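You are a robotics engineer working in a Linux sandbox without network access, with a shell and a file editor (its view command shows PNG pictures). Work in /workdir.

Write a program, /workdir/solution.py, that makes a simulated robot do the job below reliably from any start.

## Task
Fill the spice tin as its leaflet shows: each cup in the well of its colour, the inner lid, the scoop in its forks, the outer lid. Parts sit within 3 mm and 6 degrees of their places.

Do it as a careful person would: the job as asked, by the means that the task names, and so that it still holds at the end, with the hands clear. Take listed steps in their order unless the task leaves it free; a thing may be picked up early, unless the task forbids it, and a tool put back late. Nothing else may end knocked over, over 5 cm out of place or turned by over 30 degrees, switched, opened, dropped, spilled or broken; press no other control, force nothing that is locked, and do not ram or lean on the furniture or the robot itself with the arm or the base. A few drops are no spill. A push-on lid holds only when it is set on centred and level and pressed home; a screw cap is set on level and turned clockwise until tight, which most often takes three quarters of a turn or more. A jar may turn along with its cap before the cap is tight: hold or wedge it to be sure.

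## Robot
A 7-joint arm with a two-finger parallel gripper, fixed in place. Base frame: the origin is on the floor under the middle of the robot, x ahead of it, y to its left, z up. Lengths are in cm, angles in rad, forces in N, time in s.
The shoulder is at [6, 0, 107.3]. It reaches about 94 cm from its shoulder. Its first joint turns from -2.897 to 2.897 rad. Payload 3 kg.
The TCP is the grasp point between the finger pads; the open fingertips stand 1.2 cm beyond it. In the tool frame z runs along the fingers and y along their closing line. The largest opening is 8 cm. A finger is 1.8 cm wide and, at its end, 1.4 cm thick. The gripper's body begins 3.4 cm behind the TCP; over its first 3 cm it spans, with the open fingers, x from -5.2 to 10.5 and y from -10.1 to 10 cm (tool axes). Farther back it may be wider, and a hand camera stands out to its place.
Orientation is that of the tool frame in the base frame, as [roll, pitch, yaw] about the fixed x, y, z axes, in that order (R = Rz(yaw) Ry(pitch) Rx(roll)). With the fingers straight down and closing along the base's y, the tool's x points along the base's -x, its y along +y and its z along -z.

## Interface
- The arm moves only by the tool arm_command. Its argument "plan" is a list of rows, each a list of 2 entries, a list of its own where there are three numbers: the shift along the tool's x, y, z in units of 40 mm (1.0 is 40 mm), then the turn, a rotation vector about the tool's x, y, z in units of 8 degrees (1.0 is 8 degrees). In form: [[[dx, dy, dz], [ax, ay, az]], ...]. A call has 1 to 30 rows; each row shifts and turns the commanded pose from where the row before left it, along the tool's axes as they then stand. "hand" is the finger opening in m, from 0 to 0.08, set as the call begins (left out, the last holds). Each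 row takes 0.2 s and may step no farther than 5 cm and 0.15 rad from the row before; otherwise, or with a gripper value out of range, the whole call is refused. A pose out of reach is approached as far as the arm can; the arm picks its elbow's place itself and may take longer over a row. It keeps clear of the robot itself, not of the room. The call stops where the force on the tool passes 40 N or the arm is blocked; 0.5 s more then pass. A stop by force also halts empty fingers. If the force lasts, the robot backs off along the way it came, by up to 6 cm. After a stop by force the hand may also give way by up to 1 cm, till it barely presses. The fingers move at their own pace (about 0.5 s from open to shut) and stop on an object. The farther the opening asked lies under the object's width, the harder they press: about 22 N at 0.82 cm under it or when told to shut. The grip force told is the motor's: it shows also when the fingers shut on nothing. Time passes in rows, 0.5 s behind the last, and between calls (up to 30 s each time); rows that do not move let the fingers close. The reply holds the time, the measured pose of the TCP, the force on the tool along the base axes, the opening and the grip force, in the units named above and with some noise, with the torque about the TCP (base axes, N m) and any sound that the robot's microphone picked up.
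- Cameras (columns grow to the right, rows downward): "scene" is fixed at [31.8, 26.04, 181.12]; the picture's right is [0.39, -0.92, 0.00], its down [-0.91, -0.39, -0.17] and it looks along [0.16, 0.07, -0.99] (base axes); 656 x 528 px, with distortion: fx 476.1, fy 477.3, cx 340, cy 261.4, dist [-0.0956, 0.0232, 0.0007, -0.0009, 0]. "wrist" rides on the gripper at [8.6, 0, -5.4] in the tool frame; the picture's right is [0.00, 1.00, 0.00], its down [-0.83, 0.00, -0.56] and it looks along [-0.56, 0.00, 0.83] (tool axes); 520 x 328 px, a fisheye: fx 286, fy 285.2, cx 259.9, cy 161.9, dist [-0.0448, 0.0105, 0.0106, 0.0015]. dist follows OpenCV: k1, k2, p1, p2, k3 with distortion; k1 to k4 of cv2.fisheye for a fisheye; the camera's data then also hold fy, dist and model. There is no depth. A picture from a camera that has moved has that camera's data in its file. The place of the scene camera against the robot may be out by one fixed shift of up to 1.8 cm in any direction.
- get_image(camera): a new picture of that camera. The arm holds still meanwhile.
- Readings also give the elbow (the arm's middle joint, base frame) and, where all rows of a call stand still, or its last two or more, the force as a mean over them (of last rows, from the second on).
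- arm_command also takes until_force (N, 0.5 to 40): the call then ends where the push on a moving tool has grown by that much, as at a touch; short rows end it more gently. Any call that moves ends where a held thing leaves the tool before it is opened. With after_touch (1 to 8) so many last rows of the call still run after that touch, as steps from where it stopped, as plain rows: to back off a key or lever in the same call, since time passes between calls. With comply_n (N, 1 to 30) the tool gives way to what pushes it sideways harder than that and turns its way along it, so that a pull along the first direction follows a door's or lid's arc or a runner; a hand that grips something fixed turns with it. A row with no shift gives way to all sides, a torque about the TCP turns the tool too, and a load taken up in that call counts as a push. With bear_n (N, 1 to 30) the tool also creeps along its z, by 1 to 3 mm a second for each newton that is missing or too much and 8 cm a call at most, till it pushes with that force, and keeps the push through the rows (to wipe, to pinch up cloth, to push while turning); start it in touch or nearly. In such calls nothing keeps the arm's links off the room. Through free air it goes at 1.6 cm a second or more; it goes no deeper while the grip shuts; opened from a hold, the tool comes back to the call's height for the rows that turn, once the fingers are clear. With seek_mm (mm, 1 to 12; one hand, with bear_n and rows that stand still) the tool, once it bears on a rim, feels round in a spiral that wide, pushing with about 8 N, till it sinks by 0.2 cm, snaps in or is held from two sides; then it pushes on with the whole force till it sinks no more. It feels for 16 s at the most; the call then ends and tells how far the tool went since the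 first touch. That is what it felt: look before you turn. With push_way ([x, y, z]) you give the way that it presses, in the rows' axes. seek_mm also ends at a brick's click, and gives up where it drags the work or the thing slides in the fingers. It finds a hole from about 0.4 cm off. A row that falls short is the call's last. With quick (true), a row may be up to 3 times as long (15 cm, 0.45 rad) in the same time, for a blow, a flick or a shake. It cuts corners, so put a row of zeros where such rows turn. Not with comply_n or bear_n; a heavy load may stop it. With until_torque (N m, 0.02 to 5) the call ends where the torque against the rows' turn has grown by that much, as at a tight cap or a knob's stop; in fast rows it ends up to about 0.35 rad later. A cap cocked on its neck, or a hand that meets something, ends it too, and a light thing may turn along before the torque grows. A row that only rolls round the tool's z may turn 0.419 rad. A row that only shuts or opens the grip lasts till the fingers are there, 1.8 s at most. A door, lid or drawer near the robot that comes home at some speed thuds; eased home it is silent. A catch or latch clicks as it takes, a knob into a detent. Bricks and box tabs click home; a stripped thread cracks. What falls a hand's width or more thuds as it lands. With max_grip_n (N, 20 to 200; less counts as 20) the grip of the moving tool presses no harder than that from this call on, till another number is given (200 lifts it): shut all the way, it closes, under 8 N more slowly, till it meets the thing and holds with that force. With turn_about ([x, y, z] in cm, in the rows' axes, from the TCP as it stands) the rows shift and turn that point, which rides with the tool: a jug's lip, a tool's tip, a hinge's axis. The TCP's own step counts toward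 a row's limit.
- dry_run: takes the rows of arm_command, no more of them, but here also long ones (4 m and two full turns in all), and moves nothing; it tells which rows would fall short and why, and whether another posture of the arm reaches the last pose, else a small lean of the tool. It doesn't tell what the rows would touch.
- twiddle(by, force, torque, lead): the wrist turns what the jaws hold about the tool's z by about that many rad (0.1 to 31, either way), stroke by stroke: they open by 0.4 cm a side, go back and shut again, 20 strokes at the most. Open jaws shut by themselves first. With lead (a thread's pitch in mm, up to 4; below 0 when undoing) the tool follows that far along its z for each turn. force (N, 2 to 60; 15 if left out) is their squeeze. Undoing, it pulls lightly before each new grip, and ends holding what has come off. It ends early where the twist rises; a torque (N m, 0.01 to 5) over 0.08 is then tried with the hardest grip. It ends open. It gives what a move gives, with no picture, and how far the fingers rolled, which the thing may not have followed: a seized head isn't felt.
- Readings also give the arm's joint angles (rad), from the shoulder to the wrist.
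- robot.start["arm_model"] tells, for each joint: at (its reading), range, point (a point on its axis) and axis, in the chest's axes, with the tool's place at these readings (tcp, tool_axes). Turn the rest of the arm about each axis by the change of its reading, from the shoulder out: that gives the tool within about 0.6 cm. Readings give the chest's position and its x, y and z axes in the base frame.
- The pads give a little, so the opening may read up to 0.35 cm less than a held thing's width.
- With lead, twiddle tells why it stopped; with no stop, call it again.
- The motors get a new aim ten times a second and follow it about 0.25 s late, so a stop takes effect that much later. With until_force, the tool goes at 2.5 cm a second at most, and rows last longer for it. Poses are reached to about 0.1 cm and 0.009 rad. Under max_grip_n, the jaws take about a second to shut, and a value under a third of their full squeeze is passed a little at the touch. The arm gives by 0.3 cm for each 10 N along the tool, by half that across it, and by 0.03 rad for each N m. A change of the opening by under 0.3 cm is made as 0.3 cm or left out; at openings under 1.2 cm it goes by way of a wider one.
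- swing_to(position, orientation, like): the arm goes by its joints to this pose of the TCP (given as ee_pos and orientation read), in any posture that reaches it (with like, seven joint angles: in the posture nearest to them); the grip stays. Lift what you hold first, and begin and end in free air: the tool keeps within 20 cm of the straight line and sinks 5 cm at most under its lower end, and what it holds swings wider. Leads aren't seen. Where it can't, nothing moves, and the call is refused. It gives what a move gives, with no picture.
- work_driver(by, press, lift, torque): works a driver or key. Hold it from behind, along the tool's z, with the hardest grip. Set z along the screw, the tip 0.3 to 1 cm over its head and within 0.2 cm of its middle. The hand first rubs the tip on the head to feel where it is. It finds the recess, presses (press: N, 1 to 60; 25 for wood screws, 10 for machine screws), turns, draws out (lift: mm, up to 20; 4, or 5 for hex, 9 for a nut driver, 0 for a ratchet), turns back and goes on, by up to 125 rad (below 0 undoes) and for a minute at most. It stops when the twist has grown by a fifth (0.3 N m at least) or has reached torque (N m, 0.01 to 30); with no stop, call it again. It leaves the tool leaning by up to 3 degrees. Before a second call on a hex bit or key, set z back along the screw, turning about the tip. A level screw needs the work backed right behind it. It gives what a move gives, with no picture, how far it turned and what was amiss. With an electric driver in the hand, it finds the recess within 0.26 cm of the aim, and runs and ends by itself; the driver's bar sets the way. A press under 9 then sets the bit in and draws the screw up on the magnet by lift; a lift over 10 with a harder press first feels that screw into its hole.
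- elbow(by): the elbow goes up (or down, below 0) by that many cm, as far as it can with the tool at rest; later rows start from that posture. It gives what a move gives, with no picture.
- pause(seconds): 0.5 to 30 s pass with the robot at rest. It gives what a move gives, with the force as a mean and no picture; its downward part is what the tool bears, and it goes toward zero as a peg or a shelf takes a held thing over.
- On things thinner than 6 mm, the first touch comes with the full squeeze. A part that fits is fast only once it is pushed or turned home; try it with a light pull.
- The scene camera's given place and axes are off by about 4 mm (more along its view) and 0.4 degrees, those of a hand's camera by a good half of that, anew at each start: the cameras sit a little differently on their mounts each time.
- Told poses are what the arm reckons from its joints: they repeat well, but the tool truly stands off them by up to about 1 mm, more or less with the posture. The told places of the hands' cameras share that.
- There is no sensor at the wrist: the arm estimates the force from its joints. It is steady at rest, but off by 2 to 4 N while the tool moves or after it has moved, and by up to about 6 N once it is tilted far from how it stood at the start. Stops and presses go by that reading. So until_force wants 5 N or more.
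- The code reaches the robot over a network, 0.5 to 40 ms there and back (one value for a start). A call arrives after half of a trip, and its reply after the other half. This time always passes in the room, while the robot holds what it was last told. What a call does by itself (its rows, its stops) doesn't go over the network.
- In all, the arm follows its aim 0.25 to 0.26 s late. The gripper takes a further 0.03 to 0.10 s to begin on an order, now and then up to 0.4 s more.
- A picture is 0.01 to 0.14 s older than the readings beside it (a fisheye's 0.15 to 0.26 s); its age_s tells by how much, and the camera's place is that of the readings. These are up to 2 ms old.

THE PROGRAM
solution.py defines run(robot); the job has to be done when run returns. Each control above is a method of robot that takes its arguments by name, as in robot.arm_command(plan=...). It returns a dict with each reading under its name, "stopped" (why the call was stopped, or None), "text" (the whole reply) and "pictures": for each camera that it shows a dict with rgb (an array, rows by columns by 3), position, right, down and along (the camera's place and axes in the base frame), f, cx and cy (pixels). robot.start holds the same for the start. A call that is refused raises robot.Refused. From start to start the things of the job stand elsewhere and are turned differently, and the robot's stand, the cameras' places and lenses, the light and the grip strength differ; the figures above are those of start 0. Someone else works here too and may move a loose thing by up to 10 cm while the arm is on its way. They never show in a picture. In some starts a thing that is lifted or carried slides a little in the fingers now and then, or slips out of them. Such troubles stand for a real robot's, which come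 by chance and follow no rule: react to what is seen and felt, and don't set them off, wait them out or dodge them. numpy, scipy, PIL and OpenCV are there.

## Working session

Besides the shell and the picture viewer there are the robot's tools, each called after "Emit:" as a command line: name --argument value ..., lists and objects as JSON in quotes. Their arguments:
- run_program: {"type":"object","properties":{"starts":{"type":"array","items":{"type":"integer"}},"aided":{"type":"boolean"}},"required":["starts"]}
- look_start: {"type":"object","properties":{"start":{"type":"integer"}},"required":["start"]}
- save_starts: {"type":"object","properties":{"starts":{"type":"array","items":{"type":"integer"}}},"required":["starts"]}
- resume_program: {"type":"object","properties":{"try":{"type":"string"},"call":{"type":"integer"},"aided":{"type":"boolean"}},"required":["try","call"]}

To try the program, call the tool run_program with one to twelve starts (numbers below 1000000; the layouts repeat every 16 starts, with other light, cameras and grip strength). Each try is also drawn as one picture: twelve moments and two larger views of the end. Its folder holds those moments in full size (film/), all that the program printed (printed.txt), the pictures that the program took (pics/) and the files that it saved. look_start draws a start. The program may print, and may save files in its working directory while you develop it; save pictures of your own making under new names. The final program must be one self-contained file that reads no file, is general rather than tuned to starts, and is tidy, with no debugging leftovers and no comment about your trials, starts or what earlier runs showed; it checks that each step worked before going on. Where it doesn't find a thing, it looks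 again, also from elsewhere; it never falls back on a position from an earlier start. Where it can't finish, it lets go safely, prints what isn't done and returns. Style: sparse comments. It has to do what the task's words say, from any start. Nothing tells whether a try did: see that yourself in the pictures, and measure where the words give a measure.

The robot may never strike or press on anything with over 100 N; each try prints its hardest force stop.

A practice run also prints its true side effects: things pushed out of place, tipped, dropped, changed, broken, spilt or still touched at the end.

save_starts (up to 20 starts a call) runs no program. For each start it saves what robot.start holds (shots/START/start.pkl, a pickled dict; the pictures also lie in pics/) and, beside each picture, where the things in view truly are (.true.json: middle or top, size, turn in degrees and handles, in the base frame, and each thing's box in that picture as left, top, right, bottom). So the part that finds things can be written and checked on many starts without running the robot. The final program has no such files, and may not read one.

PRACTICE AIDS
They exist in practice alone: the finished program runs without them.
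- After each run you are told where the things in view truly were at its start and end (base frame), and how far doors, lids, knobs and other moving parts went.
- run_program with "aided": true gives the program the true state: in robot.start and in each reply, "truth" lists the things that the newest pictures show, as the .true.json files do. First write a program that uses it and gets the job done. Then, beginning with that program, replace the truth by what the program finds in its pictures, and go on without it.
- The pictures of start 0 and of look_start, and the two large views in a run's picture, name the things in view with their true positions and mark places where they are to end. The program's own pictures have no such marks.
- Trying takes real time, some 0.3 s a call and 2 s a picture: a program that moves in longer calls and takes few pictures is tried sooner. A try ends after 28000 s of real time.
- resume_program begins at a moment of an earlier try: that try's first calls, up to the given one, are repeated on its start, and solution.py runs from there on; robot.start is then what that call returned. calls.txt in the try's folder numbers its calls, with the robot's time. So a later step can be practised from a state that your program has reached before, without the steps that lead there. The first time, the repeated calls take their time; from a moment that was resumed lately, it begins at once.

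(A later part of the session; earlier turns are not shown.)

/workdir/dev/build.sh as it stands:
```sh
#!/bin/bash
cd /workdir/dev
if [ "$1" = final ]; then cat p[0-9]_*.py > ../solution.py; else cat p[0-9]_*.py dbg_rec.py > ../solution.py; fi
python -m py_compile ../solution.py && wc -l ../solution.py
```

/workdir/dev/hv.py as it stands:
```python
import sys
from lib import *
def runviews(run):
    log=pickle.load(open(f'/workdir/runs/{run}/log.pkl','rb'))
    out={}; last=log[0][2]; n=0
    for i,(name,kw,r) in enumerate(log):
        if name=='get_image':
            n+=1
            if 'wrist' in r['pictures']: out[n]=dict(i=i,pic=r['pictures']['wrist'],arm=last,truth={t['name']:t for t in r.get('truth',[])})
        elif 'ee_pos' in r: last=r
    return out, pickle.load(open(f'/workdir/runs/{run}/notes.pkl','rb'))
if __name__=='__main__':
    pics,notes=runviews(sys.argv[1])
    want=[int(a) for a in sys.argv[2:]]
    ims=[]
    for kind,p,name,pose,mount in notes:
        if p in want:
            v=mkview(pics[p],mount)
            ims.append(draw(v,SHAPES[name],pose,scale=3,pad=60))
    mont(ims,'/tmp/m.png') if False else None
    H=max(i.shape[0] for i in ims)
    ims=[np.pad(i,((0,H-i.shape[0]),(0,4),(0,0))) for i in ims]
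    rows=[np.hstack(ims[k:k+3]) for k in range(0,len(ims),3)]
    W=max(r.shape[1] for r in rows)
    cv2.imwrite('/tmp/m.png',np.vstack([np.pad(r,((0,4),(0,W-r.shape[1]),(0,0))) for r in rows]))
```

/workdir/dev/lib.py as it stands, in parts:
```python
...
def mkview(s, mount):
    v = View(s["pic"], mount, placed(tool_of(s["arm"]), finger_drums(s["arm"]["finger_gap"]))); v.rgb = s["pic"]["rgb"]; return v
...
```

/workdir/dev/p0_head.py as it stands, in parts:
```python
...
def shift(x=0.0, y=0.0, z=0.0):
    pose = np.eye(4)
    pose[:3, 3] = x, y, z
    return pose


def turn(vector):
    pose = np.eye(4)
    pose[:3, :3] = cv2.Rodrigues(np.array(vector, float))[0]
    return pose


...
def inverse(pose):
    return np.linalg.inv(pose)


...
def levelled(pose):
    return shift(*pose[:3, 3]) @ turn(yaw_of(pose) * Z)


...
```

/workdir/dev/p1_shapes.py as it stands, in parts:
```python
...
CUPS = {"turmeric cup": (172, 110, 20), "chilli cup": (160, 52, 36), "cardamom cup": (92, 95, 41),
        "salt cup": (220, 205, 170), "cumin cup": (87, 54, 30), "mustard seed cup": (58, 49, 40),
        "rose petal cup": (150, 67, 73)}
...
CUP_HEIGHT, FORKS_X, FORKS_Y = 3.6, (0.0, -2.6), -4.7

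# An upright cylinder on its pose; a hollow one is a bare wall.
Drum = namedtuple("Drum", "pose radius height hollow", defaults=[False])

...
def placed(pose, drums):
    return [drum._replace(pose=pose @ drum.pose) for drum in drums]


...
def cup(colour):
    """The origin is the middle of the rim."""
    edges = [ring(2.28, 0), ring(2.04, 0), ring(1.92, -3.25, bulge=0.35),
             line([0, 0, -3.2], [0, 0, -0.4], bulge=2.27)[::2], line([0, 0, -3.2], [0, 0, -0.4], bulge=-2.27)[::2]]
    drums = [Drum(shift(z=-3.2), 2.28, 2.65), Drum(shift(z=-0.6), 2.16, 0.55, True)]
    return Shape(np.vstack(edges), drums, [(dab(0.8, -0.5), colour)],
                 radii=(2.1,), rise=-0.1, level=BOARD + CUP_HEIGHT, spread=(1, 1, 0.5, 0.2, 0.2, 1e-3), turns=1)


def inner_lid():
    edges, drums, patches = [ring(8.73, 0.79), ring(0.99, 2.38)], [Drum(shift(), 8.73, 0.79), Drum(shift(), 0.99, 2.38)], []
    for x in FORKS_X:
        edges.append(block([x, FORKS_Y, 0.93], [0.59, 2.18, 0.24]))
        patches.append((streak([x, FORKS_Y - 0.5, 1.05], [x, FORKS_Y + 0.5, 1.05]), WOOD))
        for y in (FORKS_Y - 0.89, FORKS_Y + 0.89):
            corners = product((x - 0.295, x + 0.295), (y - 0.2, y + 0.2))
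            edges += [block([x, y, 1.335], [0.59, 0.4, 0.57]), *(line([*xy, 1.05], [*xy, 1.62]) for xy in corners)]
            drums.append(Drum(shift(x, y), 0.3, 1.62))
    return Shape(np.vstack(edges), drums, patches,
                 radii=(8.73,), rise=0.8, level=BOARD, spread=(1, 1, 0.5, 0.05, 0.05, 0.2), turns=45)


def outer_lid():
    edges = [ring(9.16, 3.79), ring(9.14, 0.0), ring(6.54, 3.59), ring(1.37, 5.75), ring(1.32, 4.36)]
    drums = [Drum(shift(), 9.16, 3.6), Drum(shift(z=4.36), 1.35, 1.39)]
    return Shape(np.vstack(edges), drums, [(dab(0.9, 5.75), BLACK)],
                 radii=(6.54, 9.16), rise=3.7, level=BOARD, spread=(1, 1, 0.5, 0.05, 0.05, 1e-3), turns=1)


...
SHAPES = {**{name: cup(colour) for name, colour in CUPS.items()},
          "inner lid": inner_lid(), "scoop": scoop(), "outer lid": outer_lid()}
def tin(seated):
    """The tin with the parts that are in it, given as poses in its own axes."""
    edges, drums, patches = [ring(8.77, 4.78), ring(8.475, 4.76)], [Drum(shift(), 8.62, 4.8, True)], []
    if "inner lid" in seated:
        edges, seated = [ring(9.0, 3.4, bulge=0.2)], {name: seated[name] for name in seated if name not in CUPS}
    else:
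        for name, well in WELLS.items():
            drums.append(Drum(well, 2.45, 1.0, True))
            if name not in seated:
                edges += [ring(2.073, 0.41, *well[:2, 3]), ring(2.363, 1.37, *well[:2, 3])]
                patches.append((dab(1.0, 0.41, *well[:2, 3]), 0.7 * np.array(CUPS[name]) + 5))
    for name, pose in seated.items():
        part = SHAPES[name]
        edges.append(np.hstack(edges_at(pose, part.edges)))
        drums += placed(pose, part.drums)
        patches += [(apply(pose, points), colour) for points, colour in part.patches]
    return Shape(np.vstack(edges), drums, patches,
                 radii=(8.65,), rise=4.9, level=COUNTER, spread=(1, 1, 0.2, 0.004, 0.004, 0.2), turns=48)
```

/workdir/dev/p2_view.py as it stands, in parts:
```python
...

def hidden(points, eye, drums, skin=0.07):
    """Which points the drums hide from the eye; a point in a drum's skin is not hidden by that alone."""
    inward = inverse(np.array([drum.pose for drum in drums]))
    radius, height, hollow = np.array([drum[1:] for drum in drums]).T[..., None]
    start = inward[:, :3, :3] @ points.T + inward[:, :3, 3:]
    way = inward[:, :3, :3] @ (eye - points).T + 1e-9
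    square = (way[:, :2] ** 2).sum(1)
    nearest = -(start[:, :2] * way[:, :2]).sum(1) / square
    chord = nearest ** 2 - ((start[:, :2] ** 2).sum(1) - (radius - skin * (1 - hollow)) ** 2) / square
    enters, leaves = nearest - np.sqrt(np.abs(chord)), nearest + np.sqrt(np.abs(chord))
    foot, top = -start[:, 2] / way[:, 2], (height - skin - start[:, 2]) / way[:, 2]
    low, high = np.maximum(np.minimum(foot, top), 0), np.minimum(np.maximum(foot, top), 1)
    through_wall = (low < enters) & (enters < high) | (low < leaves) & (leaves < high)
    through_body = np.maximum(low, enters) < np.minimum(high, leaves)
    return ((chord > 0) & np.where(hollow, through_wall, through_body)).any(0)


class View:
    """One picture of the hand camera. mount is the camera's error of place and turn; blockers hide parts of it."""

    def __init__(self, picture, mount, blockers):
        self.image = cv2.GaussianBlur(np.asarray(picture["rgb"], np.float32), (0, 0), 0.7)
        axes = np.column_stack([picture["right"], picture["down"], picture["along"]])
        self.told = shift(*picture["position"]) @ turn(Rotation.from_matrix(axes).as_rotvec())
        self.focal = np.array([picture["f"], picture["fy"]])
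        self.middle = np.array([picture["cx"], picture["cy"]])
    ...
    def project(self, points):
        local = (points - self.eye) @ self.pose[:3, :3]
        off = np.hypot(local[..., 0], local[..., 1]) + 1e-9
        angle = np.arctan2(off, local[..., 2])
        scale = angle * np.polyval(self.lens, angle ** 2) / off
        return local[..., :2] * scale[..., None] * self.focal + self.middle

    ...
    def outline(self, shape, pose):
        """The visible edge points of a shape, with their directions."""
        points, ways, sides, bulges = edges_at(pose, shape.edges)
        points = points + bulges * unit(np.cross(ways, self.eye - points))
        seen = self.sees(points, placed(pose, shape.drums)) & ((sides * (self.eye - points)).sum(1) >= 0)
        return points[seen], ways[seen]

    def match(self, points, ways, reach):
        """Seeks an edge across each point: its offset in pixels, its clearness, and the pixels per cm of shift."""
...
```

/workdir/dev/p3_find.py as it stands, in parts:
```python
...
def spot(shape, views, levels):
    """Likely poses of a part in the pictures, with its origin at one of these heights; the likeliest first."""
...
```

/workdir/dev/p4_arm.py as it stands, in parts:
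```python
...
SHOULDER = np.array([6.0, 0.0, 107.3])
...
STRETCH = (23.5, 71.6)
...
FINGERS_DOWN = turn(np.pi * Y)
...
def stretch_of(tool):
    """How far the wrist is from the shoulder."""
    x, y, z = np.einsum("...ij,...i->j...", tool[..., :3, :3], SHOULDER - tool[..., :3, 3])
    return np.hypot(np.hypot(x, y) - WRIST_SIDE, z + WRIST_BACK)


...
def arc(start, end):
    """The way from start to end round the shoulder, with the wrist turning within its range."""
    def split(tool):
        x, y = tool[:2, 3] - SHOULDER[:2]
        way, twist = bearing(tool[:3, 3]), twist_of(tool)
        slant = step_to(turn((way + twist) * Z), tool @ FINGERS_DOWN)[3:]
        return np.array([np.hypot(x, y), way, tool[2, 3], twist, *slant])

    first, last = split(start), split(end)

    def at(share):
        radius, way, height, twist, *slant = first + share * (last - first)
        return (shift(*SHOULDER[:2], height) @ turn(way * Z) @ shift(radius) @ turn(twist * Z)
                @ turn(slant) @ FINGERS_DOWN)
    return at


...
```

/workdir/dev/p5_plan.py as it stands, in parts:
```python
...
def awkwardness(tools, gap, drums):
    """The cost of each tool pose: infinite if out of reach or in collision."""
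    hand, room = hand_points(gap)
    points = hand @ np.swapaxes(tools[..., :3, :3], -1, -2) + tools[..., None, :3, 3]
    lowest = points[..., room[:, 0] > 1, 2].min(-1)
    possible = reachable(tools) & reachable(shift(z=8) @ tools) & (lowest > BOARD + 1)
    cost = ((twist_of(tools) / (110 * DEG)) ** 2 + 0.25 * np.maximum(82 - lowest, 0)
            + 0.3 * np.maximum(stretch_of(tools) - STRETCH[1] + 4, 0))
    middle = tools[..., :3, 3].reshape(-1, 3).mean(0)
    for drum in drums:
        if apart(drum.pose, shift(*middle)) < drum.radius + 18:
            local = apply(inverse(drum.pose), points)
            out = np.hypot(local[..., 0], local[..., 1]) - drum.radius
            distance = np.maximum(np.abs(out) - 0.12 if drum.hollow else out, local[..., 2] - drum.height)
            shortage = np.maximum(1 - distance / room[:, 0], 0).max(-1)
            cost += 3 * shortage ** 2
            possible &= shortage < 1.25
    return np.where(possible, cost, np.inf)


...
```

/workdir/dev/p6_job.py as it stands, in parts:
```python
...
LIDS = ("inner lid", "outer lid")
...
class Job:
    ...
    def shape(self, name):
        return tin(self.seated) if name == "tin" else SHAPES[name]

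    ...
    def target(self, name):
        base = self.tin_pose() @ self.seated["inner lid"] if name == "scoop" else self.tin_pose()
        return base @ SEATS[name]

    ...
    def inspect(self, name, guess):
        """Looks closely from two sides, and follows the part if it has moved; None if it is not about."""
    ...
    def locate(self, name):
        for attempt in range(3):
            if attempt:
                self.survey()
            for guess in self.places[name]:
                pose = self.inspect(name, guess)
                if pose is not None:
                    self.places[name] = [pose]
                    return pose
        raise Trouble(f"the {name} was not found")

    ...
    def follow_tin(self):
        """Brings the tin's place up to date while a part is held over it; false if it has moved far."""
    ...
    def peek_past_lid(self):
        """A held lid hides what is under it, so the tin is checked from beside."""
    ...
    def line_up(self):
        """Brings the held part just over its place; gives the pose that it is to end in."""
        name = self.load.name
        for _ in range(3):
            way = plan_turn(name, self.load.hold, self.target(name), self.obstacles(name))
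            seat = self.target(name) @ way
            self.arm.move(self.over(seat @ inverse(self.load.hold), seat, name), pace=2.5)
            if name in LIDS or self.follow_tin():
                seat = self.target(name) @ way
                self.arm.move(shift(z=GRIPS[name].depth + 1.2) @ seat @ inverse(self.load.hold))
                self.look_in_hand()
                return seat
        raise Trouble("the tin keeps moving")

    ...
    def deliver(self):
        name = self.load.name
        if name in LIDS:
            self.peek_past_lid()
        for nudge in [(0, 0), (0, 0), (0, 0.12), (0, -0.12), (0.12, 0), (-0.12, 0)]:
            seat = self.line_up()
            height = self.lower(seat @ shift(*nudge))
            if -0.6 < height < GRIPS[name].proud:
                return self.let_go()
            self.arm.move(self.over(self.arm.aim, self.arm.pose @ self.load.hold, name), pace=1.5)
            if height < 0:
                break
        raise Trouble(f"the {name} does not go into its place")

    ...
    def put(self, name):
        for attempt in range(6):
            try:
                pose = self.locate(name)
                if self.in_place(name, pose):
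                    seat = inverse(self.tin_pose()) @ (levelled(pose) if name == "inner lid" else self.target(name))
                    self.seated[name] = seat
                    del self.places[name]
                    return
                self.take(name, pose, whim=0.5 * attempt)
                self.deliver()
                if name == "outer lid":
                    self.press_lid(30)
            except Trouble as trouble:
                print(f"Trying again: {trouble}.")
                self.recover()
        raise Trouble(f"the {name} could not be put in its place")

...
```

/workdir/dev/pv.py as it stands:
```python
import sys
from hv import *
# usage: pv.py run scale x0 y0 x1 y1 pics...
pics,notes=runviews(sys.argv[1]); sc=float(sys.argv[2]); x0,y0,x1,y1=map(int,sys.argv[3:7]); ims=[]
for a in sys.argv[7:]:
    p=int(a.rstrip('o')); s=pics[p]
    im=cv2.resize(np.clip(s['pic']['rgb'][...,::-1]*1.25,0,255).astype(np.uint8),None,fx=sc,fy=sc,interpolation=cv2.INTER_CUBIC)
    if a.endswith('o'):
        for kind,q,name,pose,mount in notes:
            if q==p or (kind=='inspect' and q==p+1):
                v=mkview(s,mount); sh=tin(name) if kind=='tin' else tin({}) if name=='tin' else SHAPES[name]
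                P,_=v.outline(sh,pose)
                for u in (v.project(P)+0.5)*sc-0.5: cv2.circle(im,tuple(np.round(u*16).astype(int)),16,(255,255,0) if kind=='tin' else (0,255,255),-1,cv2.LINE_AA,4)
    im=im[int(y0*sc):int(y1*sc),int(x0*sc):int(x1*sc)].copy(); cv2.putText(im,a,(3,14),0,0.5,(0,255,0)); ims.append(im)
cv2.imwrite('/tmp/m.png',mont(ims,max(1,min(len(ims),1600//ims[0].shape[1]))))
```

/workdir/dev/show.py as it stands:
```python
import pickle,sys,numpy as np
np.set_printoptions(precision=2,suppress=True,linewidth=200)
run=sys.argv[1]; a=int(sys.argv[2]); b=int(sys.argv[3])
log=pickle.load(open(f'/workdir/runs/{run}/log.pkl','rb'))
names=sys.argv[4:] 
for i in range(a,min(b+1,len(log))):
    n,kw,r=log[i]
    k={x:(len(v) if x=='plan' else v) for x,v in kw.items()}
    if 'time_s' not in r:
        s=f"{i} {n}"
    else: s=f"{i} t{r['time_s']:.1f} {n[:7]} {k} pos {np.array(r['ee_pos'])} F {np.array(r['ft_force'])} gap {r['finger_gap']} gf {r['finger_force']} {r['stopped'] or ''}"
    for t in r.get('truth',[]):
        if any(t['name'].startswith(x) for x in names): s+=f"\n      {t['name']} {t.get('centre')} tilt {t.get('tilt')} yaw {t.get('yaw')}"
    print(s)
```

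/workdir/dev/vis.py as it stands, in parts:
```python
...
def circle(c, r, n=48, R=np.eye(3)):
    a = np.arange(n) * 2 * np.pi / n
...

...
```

View /tmp/m.png

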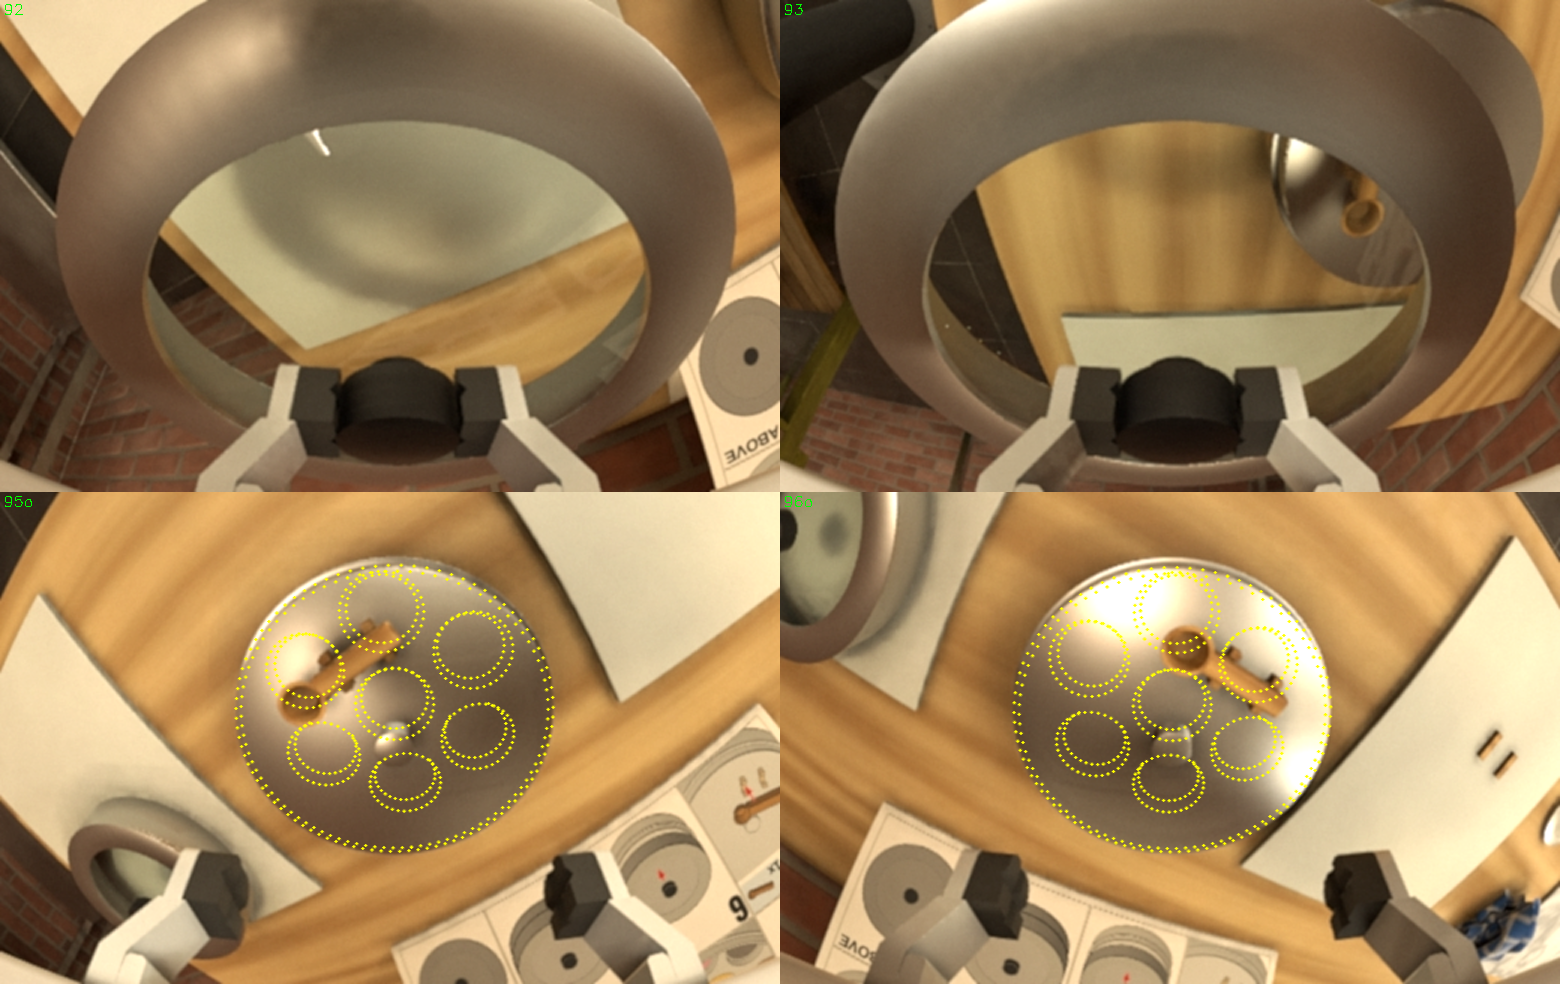

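```bash
cd /workdir/dev && python - <<'E'
def sub(f,a,b):
    s=open(f).read(); assert s.count(a)==1,(f,a,s.count(a)); open(f,'w').write(s.replace(a,b))
sub('p1_shapes.py','''# An upright cylinder on its pose; a hollow one is a bare wall.
Drum = namedtuple("Drum", "pose radius height hollow", defaults=[False])''','''# A cylinder or tube that stands on its pose; one with no height is glass and hides nothing.
Drum = namedtuple("Drum", "pose radius height bore", defaults=[-1.0])''')
sub('p1_shapes.py','Drum(shift(z=-0.6), 2.16, 0.55, True)','Drum(shift(z=-0.6), 2.28, 0.55, 2.04)')
sub('p1_shapes.py','Drum(shift(), 8.62, 4.8, True)','Drum(shift(), 8.77, 4.8, 8.475)')
sub('p1_shapes.py','Drum(well, 2.45, 1.0, True)','Drum(well, 2.57, 1.0, 2.36)')
sub('p1_shapes.py','drums = [Drum(shift(), 9.16, 3.6), Drum(shift(z=4.36), 1.35, 1.39)]','drums = [Drum(shift(), 9.16, 3.6, 6.54), Drum(shift(z=3.6), 6.54, 0), Drum(shift(z=4.36), 1.35, 1.39)]')
s=open('p2_view.py').read()
a=s.index('def hidden('); b=s.index('class View')
s=s[:a]+'''def hidden(points, eye, drums, skin=0.07):
    """Which points the drums hide from the eye; a point in a drum's skin is not hidden by that alone."""
    inward = inverse(np.array([drum.pose for drum in drums]))
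    radius, height, bore = np.array([drum[1:] for drum in drums]).T[..., None]
    start = inward[:, :3, :3] @ points.T + inward[:, :3, 3:]
    way = inward[:, :3, :3] @ (eye - points).T + 1e-9
    square = (way[:, :2] ** 2).sum(1)
    nearest = -(start[:, :2] * way[:, :2]).sum(1) / square
    outer, inner = (np.sqrt(np.maximum(nearest ** 2 - ((start[:, :2] ** 2).sum(1) - size ** 2) / square, 0))
                    for size in (radius - skin, np.maximum(bore + skin, 0)))
    foot, top = -start[:, 2] / way[:, 2], (np.maximum(height - skin, 0) - start[:, 2]) / way[:, 2]
    enters = np.maximum(np.minimum(foot, top).clip(0, 1), nearest - outer)
    leaves = np.minimum(np.maximum(foot, top).clip(0, 1), nearest + outer)
    return ((enters < leaves) & ((enters < nearest - inner) | (leaves > nearest + inner))).any(0)


'''+s[b:]
open('p2_view.py','w').write(s)
sub('p5_plan.py','''            out = np.hypot(local[..., 0], local[..., 1]) - drum.radius
            distance = np.maximum(np.abs(out) - 0.12 if drum.hollow else out, local[..., 2] - drum.height)''','''            out = np.hypot(local[..., 0], local[..., 1])
            distance = np.max([out - drum.radius, drum.bore - out, local[..., 2] - drum.height], axis=0)''')
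E
cat > t29.py <<'E'
from hv import *
import sys
# composite tin overlays with per-point clearness
def show(v,shape,pose,sc=2):
    im=cv2.resize(np.clip(v.rgb[...,::-1]*1.15,0,255).astype(np.uint8),None,fx=sc,fy=sc,interpolation=cv2.INTER_CUBIC)
    P,W=v.outline(shape,pose); o,c,_=v.match(P,W,1.5); g=c*np.exp(-0.5*(o/0.7)**2); uv=(v.project(P)+0.5)*sc-0.5
    for u,q in zip(uv,g): cv2.circle(im,tuple(np.round(u*16).astype(int)),16,(0,255,0) if q>0.4 else (0,0,255),-1,cv2.LINE_AA,4)
    lo=np.maximum(uv.min(0)-25,0).astype(int); hi=(uv.max(0)+25).astype(int)
    return im[lo[1]:hi[1],lo[0]:hi[0]]
if __name__=='__main__':
    pics,notes=runviews('013_start1'); mount=notes[0][4]
    seated=[n for n in notes if n[0]=='tin'][-1][2]; pose=[n for n in notes if n[0]=='inspect' and n[2]=='tin'][0][3]
    ims=[show(mkview(pics[p],mount),tin(seated),pose) for p in (95,96)]
    H=max(i.shape[0] for i in ims); cv2.imwrite('/tmp/m.png',np.hstack([np.pad(i,((0,H-i.shape[0]),(0,4),(0,0))) for i in ims]))
E
python t29.py
```

```text
(no output)
```

View /tmp/m.png

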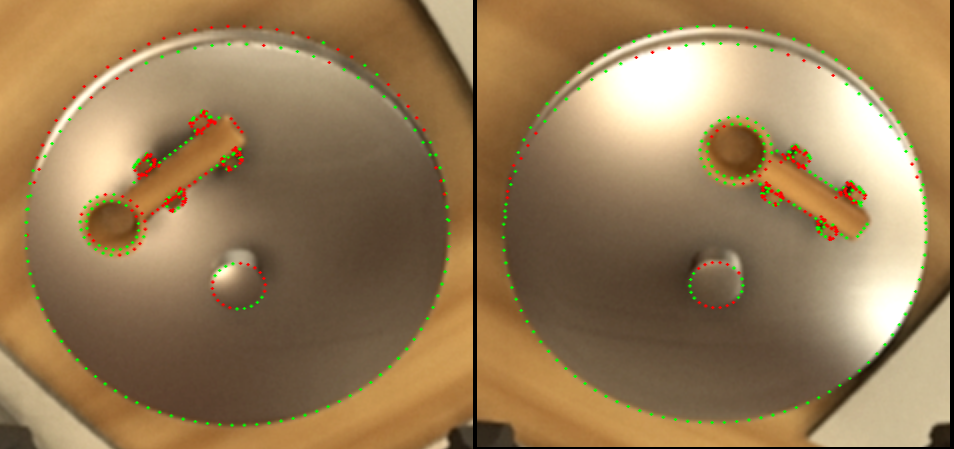

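```bash
cd /workdir/dev && cat > ed.py <<'E'
def sub(f,a,b):
    f='/workdir/dev/'+f
    s=open(f).read(); assert s.count(a)==1,(f,a,s.count(a)); open(f,'w').write(s.replace(a,b))
def cut(f,a,b,new):
    f='/workdir/dev/'+f
    s=open(f).read(); i=s.index(a); j=s.index(b,i+1) if b else len(s); open(f,'w').write(s[:i]+new+s[j:])
E
python - <<'E'
from ed import *
sub('p1_shapes.py','def inner_lid():','def inner_lid(forks=FORKS_X):')
sub('p1_shapes.py','for x in FORKS_X:','for x in forks:')
sub('p1_shapes.py','        part = SHAPES[name]\n','        part = inner_lid(forks=()) if name == "inner lid" and "scoop" in seated else SHAPES[name]\n')
sub('p4_arm.py','''        return (shift(*SHOULDER[:2], height) @ turn(way * Z) @ shift(radius) @ turn(twist * Z)
                @ turn(slant) @ FINGERS_DOWN)
''','''        spoke, hand = shift(*SHOULDER[:2], height) @ turn(way * Z), turn(twist * Z) @ turn(slant) @ FINGERS_DOWN
        too_far = max(stretch_of(spoke @ shift(radius) @ hand) - limit, 0)
        return spoke @ shift(radius - too_far) @ hand
''')
sub('p4_arm.py','''    first, last = split(start), split(end)
''','''    first, last = split(start), split(end)
    limit = max(stretch_of(start), stretch_of(end), STRETCH[1] - 2)
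''')
sub('p6_job.py','if name in LIDS or self.follow_tin():','if name == "inner lid" or self.follow_tin():')
sub('p6_job.py','''        if name in LIDS:
            self.peek_past_lid()''','''        if name == "inner lid":
            self.peek_past_lid()''')
sub('p6_job.py','''            for guess in self.places[name]:
                pose = self.inspect(name, guess)
''','''            for guess in self.places[name]:
                pose = self.inspect(name, guess) if np.linalg.norm(guess[:3, 3] - SHOULDER) < 100 else None
''')
sub('p6_job.py','(levelled(pose) if name == "inner lid" else self.target(name))','(self.target(name) if name in CUPS else levelled(pose))')
E
./build.sh; python - <<'E'
import pickle,numpy as np,sys
sys.path.insert(0,'/workdir/dev')
from hv import *
pics,notes=runviews('013_start3'); mount=notes[0][4]
V=[mkview(pics[p],mount) for p in range(1,8)]
k=SHAPES['scoop']; print([p[:3,3].round(1) for p in spot(k,V,[k.level])])
E
python pv.py 013_start6 2 100 40 420 328 35o 37
```

```text
1028 ../solution.py
[array([54. , 83.1, 75.9]), array([23.7, 61.7, 76. ]), array([ 9.2, 68.5, 76. ]), array([-17.7,  86. ,  75.7]), array([-10.6,  78.8,  75.6]), array([21.6, 85.3, 76.6]), array([45.7, 28.3, 74.6]), array([18.4, 89.4, 76.5]), array([84.7, 31.1, 75.1])]
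```

Emit:
run_program --starts '[1,6,2,5]' --aided true

```text
start 1: the program ran to its end; ended at 615 s after 335 calls; force stops 0; side effects: none; picture: runs/014_start1/film.png
truly, at the start (base frame, cm): round spice tin middle [59.7, 49.6, 76.4], turned -45.0 degrees; turmeric cup middle [54.4, 24.7, 76.3], turned 99.0 degrees; chilli cup middle [22.6, 50.7, 76.4], turned 37.0 degrees; cardamom cup middle [65.4, 14.2, 76.6], turned 106.0 degrees; salt cup middle [20.5, 59.7, 76.6], turned -33.0 degrees; cumin cup middle [74.8, 45.1, 76.3], turned -20.0 degrees; mustard seed cup middle [38.8, 50.0, 76.6], turned -154.0 degrees; rose petal cup middle [70.9, 21.4, 76.6], turned -45.0 degrees; inner lid middle [47.3, 65.7, 76.0], turned 138.0 degrees; wooden spice scoop middle [33.8, 59.1, 75.9], turned -46.0 degrees; outer lid middle [79.8, 30.3, 77.7], turned -45.0 degrees
truly, at the end (base frame, cm): round spice tin middle [59.8, 49.6, 76.4], turned -45.0 degrees; inner lid middle [59.9, 49.6, 79.4], turned -45.0 degrees; wooden spice scoop middle [56.5, 46.4, 79.8], turned -46.0 degrees; outer lid middle [59.8, 49.6, 80.5], turned -14.0 degrees; spice board middle [74.6, 25.1, 74.4], turned -45.0 degrees; spice tin leaflet middle [76.8, 74.0, 87.3], turned -41.0 degrees; spice board middle [36.5, 62.1, 74.7], turned -46.0 degrees
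Trying again: the mustard seed cup has moved.
cpu 43.6 pics 96 calls 336

start 6: the program ran to its end; ended at 1039 s after 546 calls; force stops 0; side effects: none; picture: runs/014_start6/film.png
truly, at the start (base frame, cm): round spice tin middle [49.6, 39.2, 76.4], turned 63.0 degrees; turmeric cup middle [60.2, 23.9, 76.6], turned -48.0 degrees; chilli cup middle [29.2, 56.4, 76.6], turned -43.0 degrees; cardamom cup middle [71.9, 14.5, 76.6], turned 71.0 degrees; salt cup middle [26.3, 63.1, 76.6], turned 156.0 degrees; cumin cup middle [65.3, 18.1, 76.6], turned -48.0 degrees; mustard seed cup middle [14.8, 60.2, 75.8], turned 176.0 degrees; rose petal cup middle [70.8, 22.9, 76.6], turned -48.0 degrees; inner lid middle [42.8, 71.1, 76.0], turned -43.0 degrees; wooden spice scoop middle [35.2, 62.5, 75.9], turned -43.0 degrees; outer lid middle [88.6, 32.4, 77.6], turned 133.0 degrees; red tiffin tin middle [5.4, 76.4, 76.3], turned -45.0 degrees; tiffin lid middle [16.4, 72.7, 75.4], turned 135.0 degrees
truly, at the end (base frame, cm): round spice tin middle [49.6, 39.3, 76.4], turned 63.0 degrees; inner lid middle [49.5, 39.2, 79.4], turned 63.0 degrees; wooden spice scoop middle [53.7, 37.0, 79.8], turned 63.0 degrees; outer lid middle [88.9, 32.3, 77.6], turned 132.0 degrees; spice board middle [74.7, 26.4, 74.4], turned -48.0 degrees; spice board middle [37.7, 65.6, 74.7], turned -43.0 degrees
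Trying again: the tin had moved.
Trying again: the tin had moved.
Trying again: the tin had moved.
Trying again: the tin had moved.
Trying again: the tin had moved.
Trying again: the tin had moved.
Stopped: the outer lid could not be put in its place. Not done: outer lid.
cpu 56.7 pics 143 calls 547

start 2: the program ran to its end; ended at 651 s after 356 calls; force stops 0; side effects: none; picture: runs/014_start2/film.png
truly, at the start (base frame, cm): round spice tin middle [47.0, 35.3, 76.4], turned 98.0 degrees; turmeric cup middle [55.9, 18.7, 76.6], turned 128.0 degrees; chilli cup middle [20.9, 63.1, 76.6], turned 156.0 degrees; cardamom cup middle [68.0, 2.5, 76.6], turned -153.0 degrees; salt cup middle [13.9, 53.0, 76.3], turned -32.0 degrees; cumin cup middle [62.2, 12.7, 76.6], turned -45.0 degrees; mustard seed cup middle [33.1, 43.6, 76.4], turned 134.0 degrees; rose petal cup middle [67.4, 17.9, 76.6], turned -45.0 degrees; inner lid middle [35.5, 71.8, 76.0], turned 138.0 degrees; wooden spice scoop middle [28.8, 58.1, 75.9], turned -45.0 degrees; outer lid middle [76.3, 26.8, 77.7], turned -45.0 degrees; spice board middle [31.5, 61.2, 74.7], turned -45.0 degrees; tiffin lid middle [12.9, 69.2, 75.4], turned 135.0 degrees
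truly, at the end (base frame, cm): round spice tin middle [47.1, 35.3, 76.4], turned 98.0 degrees; inner lid middle [47.0, 35.4, 79.4], turned 97.0 degrees; wooden spice scoop middle [51.7, 35.9, 79.8], turned 97.0 degrees; outer lid middle [47.2, 35.4, 80.5], turned -24.0 degrees; spice board middle [71.1, 21.6, 74.4], turned -45.0 degrees; spice board middle [31.5, 61.2, 74.7], turned -45.0 degrees; spice tin leaflet middle [77.9, 61.4, 87.3], turned -32.0 degrees
Trying again: a move was stopped (stopped in row 6: the held thing left the tool; the commanded pose is now the measured one).
Also: the salt cup is not in the fingers.
cpu 44.1 pics 99 calls 357

start 5: the program ran to its end; ended at 764 s after 428 calls; force stops 0; side effects: none; picture: runs/014_start5/film.png
truly, at the start (base frame, cm): round spice tin middle [52.4, 43.7, 76.4], turned 37.0 degrees; turmeric cup middle [57.0, 19.8, 76.6], turned -45.0 degrees; chilli cup middle [11.8, 52.4, 76.6], turned 97.0 degrees; cardamom cup middle [72.4, 8.2, 76.6], turned -138.0 degrees; salt cup middle [34.0, 47.4, 76.6], turned 176.0 degrees; cumin cup middle [57.6, 10.7, 76.6], turned 93.0 degrees; mustard seed cup middle [18.8, 43.1, 76.6], turned 51.0 degrees; rose petal cup middle [47.9, 14.3, 76.3], turned 4.0 degrees; inner lid middle [32.4, 70.4, 76.0], turned -137.0 degrees; wooden spice scoop middle [25.3, 54.6, 75.9], turned -45.0 degrees; outer lid middle [73.5, 25.4, 77.7], turned -45.0 degrees; spice board middle [68.3, 20.2, 74.4], turned -45.0 degrees
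truly, at the end (base frame, cm): round spice tin middle [52.4, 43.8, 76.4], turned 37.0 degrees; inner lid middle [52.5, 43.8, 79.4], turned 37.0 degrees; wooden spice scoop middle [55.3, 40.1, 79.8], turned 37.0 degrees; outer lid middle [52.5, 43.9, 80.5], turned -26.0 degrees; spice tin leaflet middle [69.6, 65.6, 87.3], turned -48.0 degrees; spice board middle [68.3, 20.2, 74.4], turned -45.0 degrees; spice board middle [27.9, 57.6, 74.7], turned -45.0 degrees
Trying again: a move was stopped (stopped in row 7: the held thing left the tool; the commanded pose is now the measured one).
Also: the salt cup is not in the fingers.
Trying again: a move was stopped (stopped in row 6: the held thing left the tool; the commanded pose is now the measured one).
Also: the salt cup is not in the fingers.
Trying again: the cumin cup has moved.
Trying again: a move was stopped (stopped in row 9: the held thing left the tool; the commanded pose is now the measured one).
Also: the cumin cup is not in the fingers.
cpu 49.0 pics 119 calls 429
```

View /tmp/m.png

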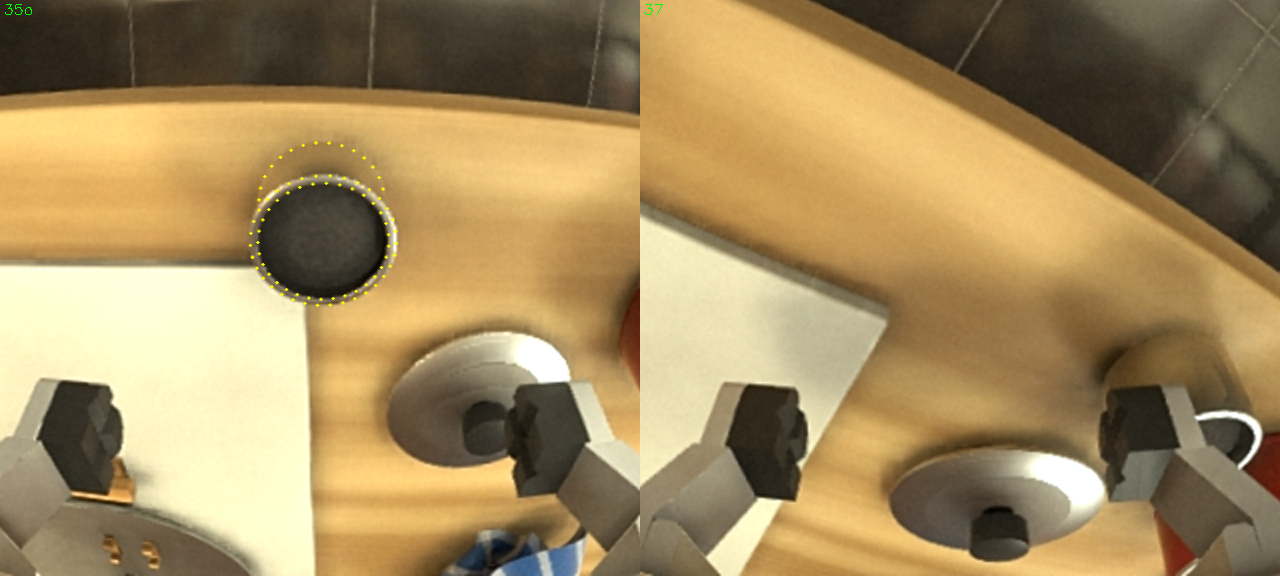

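```bash
cd /workdir/runs && for s in 1 2 5; do echo == $s; sed -n '/inspect outer/,$p' 014_start$s/debug.txt | tail -n +5 | cut -c1-200; done; echo == 6;  sed -n '/inspect outer/,$p' 014_start6/debug.txt | head -14 | cut -c1-190; cd ../dev; python show.py 014_start1 316 331 outer | cut -c1-170
```

```text
== 1
[315 p93]   hand tool in part [-0.03  0.01  5.27] rot [ 0.03 -4.34 -0.  ] score 0.58 gap 2.78 true [59.8, 49.6, 85.4] err [-0.09 -0.01  0.02] tilt 0.4/1
[315 p93]   tin true [59.7, 49.6, 76.4] err [0.02 0.02 0.01] tilt 0.1/0 dyaw 0.2 score 0.68
[317 p94]   hand tool in part [-0.04  0.01  5.24] rot [ 0.08 -4.43 -0.  ] score 0.58 gap 2.78 true [59.8, 49.6, 83.3] err [-0.06  0.   -0.01] tilt 0.3/1
[319 p94]   lower height 0.13 twist 3 stretch 62.9 off [0.07 0.02] F [-0.4, 0.0, -2.2]
[331 p94]   press [(85.57, [0.0, -0.1, 0.4]), (84.67, [-1.9, -1.8, 2.8]), (84.67, [-2.0, -1.8, 2.7])]
[335 p96] inspect outer lid true [59.8, 49.6, 80.5] err [-0.01  0.05  0.09] tilt 0.1/0 score 0.71
[335 p96]   in place True [0.02 0.06 0.18] [ 0.06  0.14 44.76]
== 2
[336 p96]   hand tool in part [-0.01  0.02  5.55] rot [0.02 0.11 0.  ] score 0.66 gap 2.74 true [47.0, 35.3, 85.1] err [-0.01 -0.02 -0.01] tilt 0.5/0
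[336 p96]   tin true [47.1, 35.3, 76.4] err [-0.04  0.02 -0.12] tilt 0.3/0 dyaw 0.0 score 0.52
[338 p97]   hand tool in part [-0.    0.02  5.56] rot [0.14 0.21 0.  ] score 0.62 gap 2.74 true [47.1, 35.3, 83.1] err [-0.05 -0.09 -0.08] tilt 0.1/0
[340 p97]   lower height 0.23 twist -3 stretch 45.6 off [ 0.07 -0.05] F [1.0, 0.1, -1.5]
[352 p97]   press [(85.54, [-1.0, -0.8, 0.1]), (84.58, [-0.8, -1.4, 5.1]), (84.58, [-0.5, -1.4, 4.8])]
[356 p99] inspect outer lid true [47.2, 35.4, 80.5] err [-0.13 -0.1   0.1 ] tilt 0.3/0 score 0.68
[356 p99]   in place True [-0.04  0.    0.33] [  0.04   0.39 -98.04]
== 5
[408 p116]   hand tool in part [ 0.01 -0.01  5.8 ] rot [ 0.19 -0.48  0.  ] score 0.62 gap 2.74 true [52.5, 43.8, 84.9] err [-0.03 -0.01  0.02] tilt 0.2/0
[408 p116]   tin true [52.4, 43.8, 76.4] err [ 0.12  0.06 -0.03] tilt 0.1/0 dyaw -1.2 score 0.59
[410 p117]   hand tool in part [0.03 0.02 5.87] rot [ 0.17 -0.3   0.  ] score 0.61 gap 2.74 true [52.5, 43.8, 83.2] err [-0.02 -0.02 -0.07] tilt 0.0/0
[412 p117]   lower height 0.08 twist -8 stretch 55.2 off [ 0.02 -0.01] F [-0.6, 0.0, -2.1]
[424 p117]   press [(85.49, [-0.4, -1.2, 1.5]), (84.62, [-2.9, -1.9, 6.4]), (84.62, [-2.8, -1.8, 5.8])]
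[428 p119] inspect outer lid true [52.5, 43.9, 80.5] err [0.02 0.03 0.08] tilt 0.4/0 score 0.68
[428 p119]   in place True [0.02 0.06 0.21] [  0.06   0.35 -35.8 ]
== 6
[311 p91] inspect outer lid true [88.6, 32.4, 77.6] err [-0.02  0.03  0.03] tilt 4.6/5 score 0.71
[311 p91]   grasp outer lid [0.39 0.   5.41] lean 35 twist 174 stretch 71.1
[322 p93]   hand tool in part [0.5  0.05 5.44] rot [-0.16 41.42 -0.06] score 0.63 gap 2.74 true [88.6, 32.5, 77.6] err [0.12 0.05 0.02] tilt 6.2/5
[323 p93]   took outer lid gap 2.74 last look 0.63
[326 p94]   hand tool in part [0.29 0.04 5.44] rot [-0.19 39.83 -0.07] score 0.79 gap 2.74 true [49.7, 39.4, 85.4] err [-0.05 -0.01  0.06] tilt 1.7/2
[326 p94]   tin NONE score 0.00
[328 p95]   hand tool in part [0.27 0.05 5.42] rot [-0.23 39.93 -0.09] score 0.76 gap 2.74 true [49.6, 39.4, 93.4] err [ 0.06 -0.07  0.08] tilt 1.6/2
[332 p96]   hand tool in part [0.57 0.06 5.42] rot [-0.2  42.19 -0.07] score 0.65 gap 2.74 true [88.8, 32.5, 85.5] err [0.13 0.05 0.02] tilt 6.9/4
[334 p96]   lower height 0.02 twist 174 stretch 70.9 off [0.07 0.04] F [1.2, 0.5, 0.4]
[343 p98] inspect tin true [49.6, 39.3, 76.4] err [-0.04 -0.06  0.  ] tilt 0.0/0 dyaw 0.8 score 0.69
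[350 p100] inspect outer lid true [88.7, 32.4, 77.6] err [-0.05  0.02  0.01] tilt 4.5/5 score 0.70
[350 p100]   grasp outer lid [ 0.39 -0.    5.41] lean 35 twist 174 stretch 71.1
[360 p102]   hand tool in part [0.62 0.07 5.45] rot [ 0.05 41.75  0.02] score 0.64 gap 2.74 true [88.7, 32.4, 77.6] err [0.14 0.14 0.  ] tilt 7.0/5
[361 p102]   took outer lid gap 2.74 last look 0.60
316 t582.3 arm_com {'plan': 4} pos [59.71 49.59 85.63] F [-1.   0.6 -3.1] gap 2.78 gf 41.2 
      outer lid [59.8, 49.6, 83.3] tilt 1 yaw -14.0
317 get_image
      outer lid [59.8, 49.6, 83.3] tilt 1 yaw -14.0
318 t583.8 arm_com {'plan': 4} pos [59.71 49.58 84.96] F [-1.2  0.3 -3. ] gap 2.78 gf 41.3 
      outer lid [59.8, 49.6, 82.6] tilt 0 yaw -14.0
319 t588.0 arm_com {'plan': 21, 'until_force': 6} pos [59.75 49.61 82.88] F [-0.4  0.  -2.2] gap 2.78 gf 41.1 stopped in row 18: the force on the tool changed by as much 
      outer lid [59.8, 49.6, 80.5] tilt 0 yaw -14.0
320 t589.3 arm_com {'plan': 3, 'hand': 0.038} pos [59.75 49.61 82.88] F [-0.2  0.1 -0.3] gap 3.8 gf 0.0 
      outer lid [59.8, 49.6, 80.5] tilt 0 yaw -14.0
321 t591.2 arm_com {'plan': 7, 'until_force': 10} pos [59.7  49.57 85.32] F [-0.1  0.  -1.2] gap 3.8 gf 0.2 
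      outer lid [59.8, 49.6, 80.5] tilt 0 yaw -14.0
322 t592.7 arm_com {'plan': 5} pos [59.75 49.64 89.  ] F [ 0.2 -0.4 -0.7] gap 3.8 gf 0.0 
      outer lid [59.8, 49.6, 80.5] tilt 0 yaw -14.0
323 t594.0 arm_com {'plan': 3, 'hand': 0.08} pos [59.75 49.63 88.99] F [ 0.2 -0.3 -0.7] gap 8.0 gf 0.0 
      outer lid [59.8, 49.6, 80.5] tilt 0 yaw -14.0
324 t595.3 arm_com {'plan': 4} pos [59.71 49.56 88.65] F [ 1.2 -0.3 -0.7] gap 8.0 gf 0.0 
      outer lid [59.8, 49.6, 80.5] tilt 0 yaw -14.0
325 t596.8 arm_com {'plan': 3, 'hand': 0.0} pos [59.71 49.56 88.65] F [ 1.3 -0.3 -0.7] gap 0.0 gf 32.0 
      outer lid [59.8, 49.6, 80.5] tilt 0 yaw -14.0
326 t598.3 arm_com {'plan': 5} pos [59.78 49.64 85.57] F [ 0.  -0.1  0.4] gap 0.0 gf 31.2 
      outer lid [59.8, 49.6, 80.5] tilt 0 yaw -14.0
327 t602.5 arm_com {'plan': 27, 'until_force': 30} pos [59.81 49.7  84.67] F [-1.9 -1.8  2.8] gap 0.0 gf 31.7 stopped in row 18: the force on the tool changed by as much 
      outer lid [59.8, 49.6, 80.5] tilt 0 yaw -14.0
328 t603.6 arm_com {'plan': 3} pos [59.81 49.7  84.67] F [-2.  -1.8  2.7] gap 0.0 gf 31.5 
      outer lid [59.8, 49.6, 80.5] tilt 0 yaw -14.0
329 t605.5 arm_com {'plan': 7, 'until_force': 10} pos [59.78 49.66 87.09] F [-0.3  0.2 -0.9] gap 0.0 gf 31.5 
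      outer lid [59.8, 49.6, 80.5] tilt 0 yaw -14.0
330 t606.8 arm_com {'plan': 4} pos [59.8  49.63 88.94] F [ 0.6  0.9 -0.8] gap 0.0 gf 31.6 
      outer lid [59.8, 49.6, 80.5] tilt 0 yaw -14.0
331 t608.3 arm_com {'plan': 3, 'hand': 0.08} pos [59.8  49.63 88.94] F [ 0.7  1.  -0.7] gap 8.0 gf 0.0 
      outer lid [59.8, 49.6, 80.5] tilt 0 yaw -14.0
```

View /workdir/runs/014_start1/film.png

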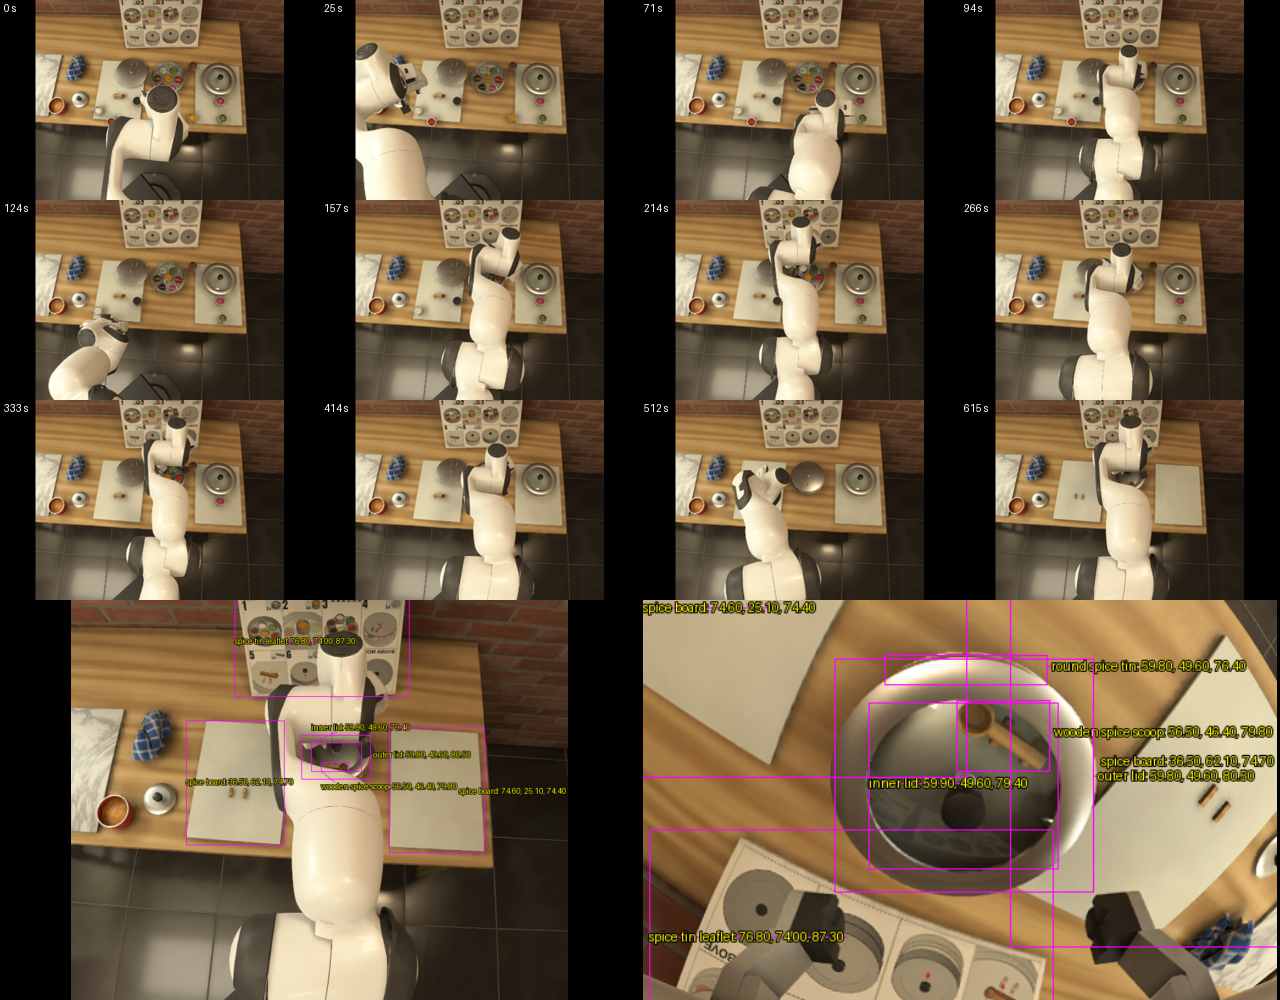

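```bash
cd /workdir/dev && cat > t30.py <<'E'
from t29 import *
pics,notes=runviews('014_start6'); mount=notes[0][4]
ims=[]
for i,n in enumerate(notes):
    if n[0]=='hand' and n[1] in (94,95):
        seated,pose=[m for m in notes if m[0]=='tin' and m[1]==94][0][2:4]
        v=mkview(pics[n[1]],mount); v.blockers+=placed(n[3],SHAPES['outer lid'].drums)
        sh=tin(seated); print(len(v.outline(sh,pose)[0]),len(sh.edges))
        ims.append(cv2.resize(v.rgb[...,::-1],None,fx=1.4,fy=1.4))
        for u in v.project(v.outline(sh,pose)[0])*1.4: cv2.circle(ims[-1],tuple(u.astype(int)),1,(0,255,0),-1)
cv2.imwrite('/tmp/m.png',np.hstack(ims))
E
python t30.py
```

```text
36 331
160 331
```

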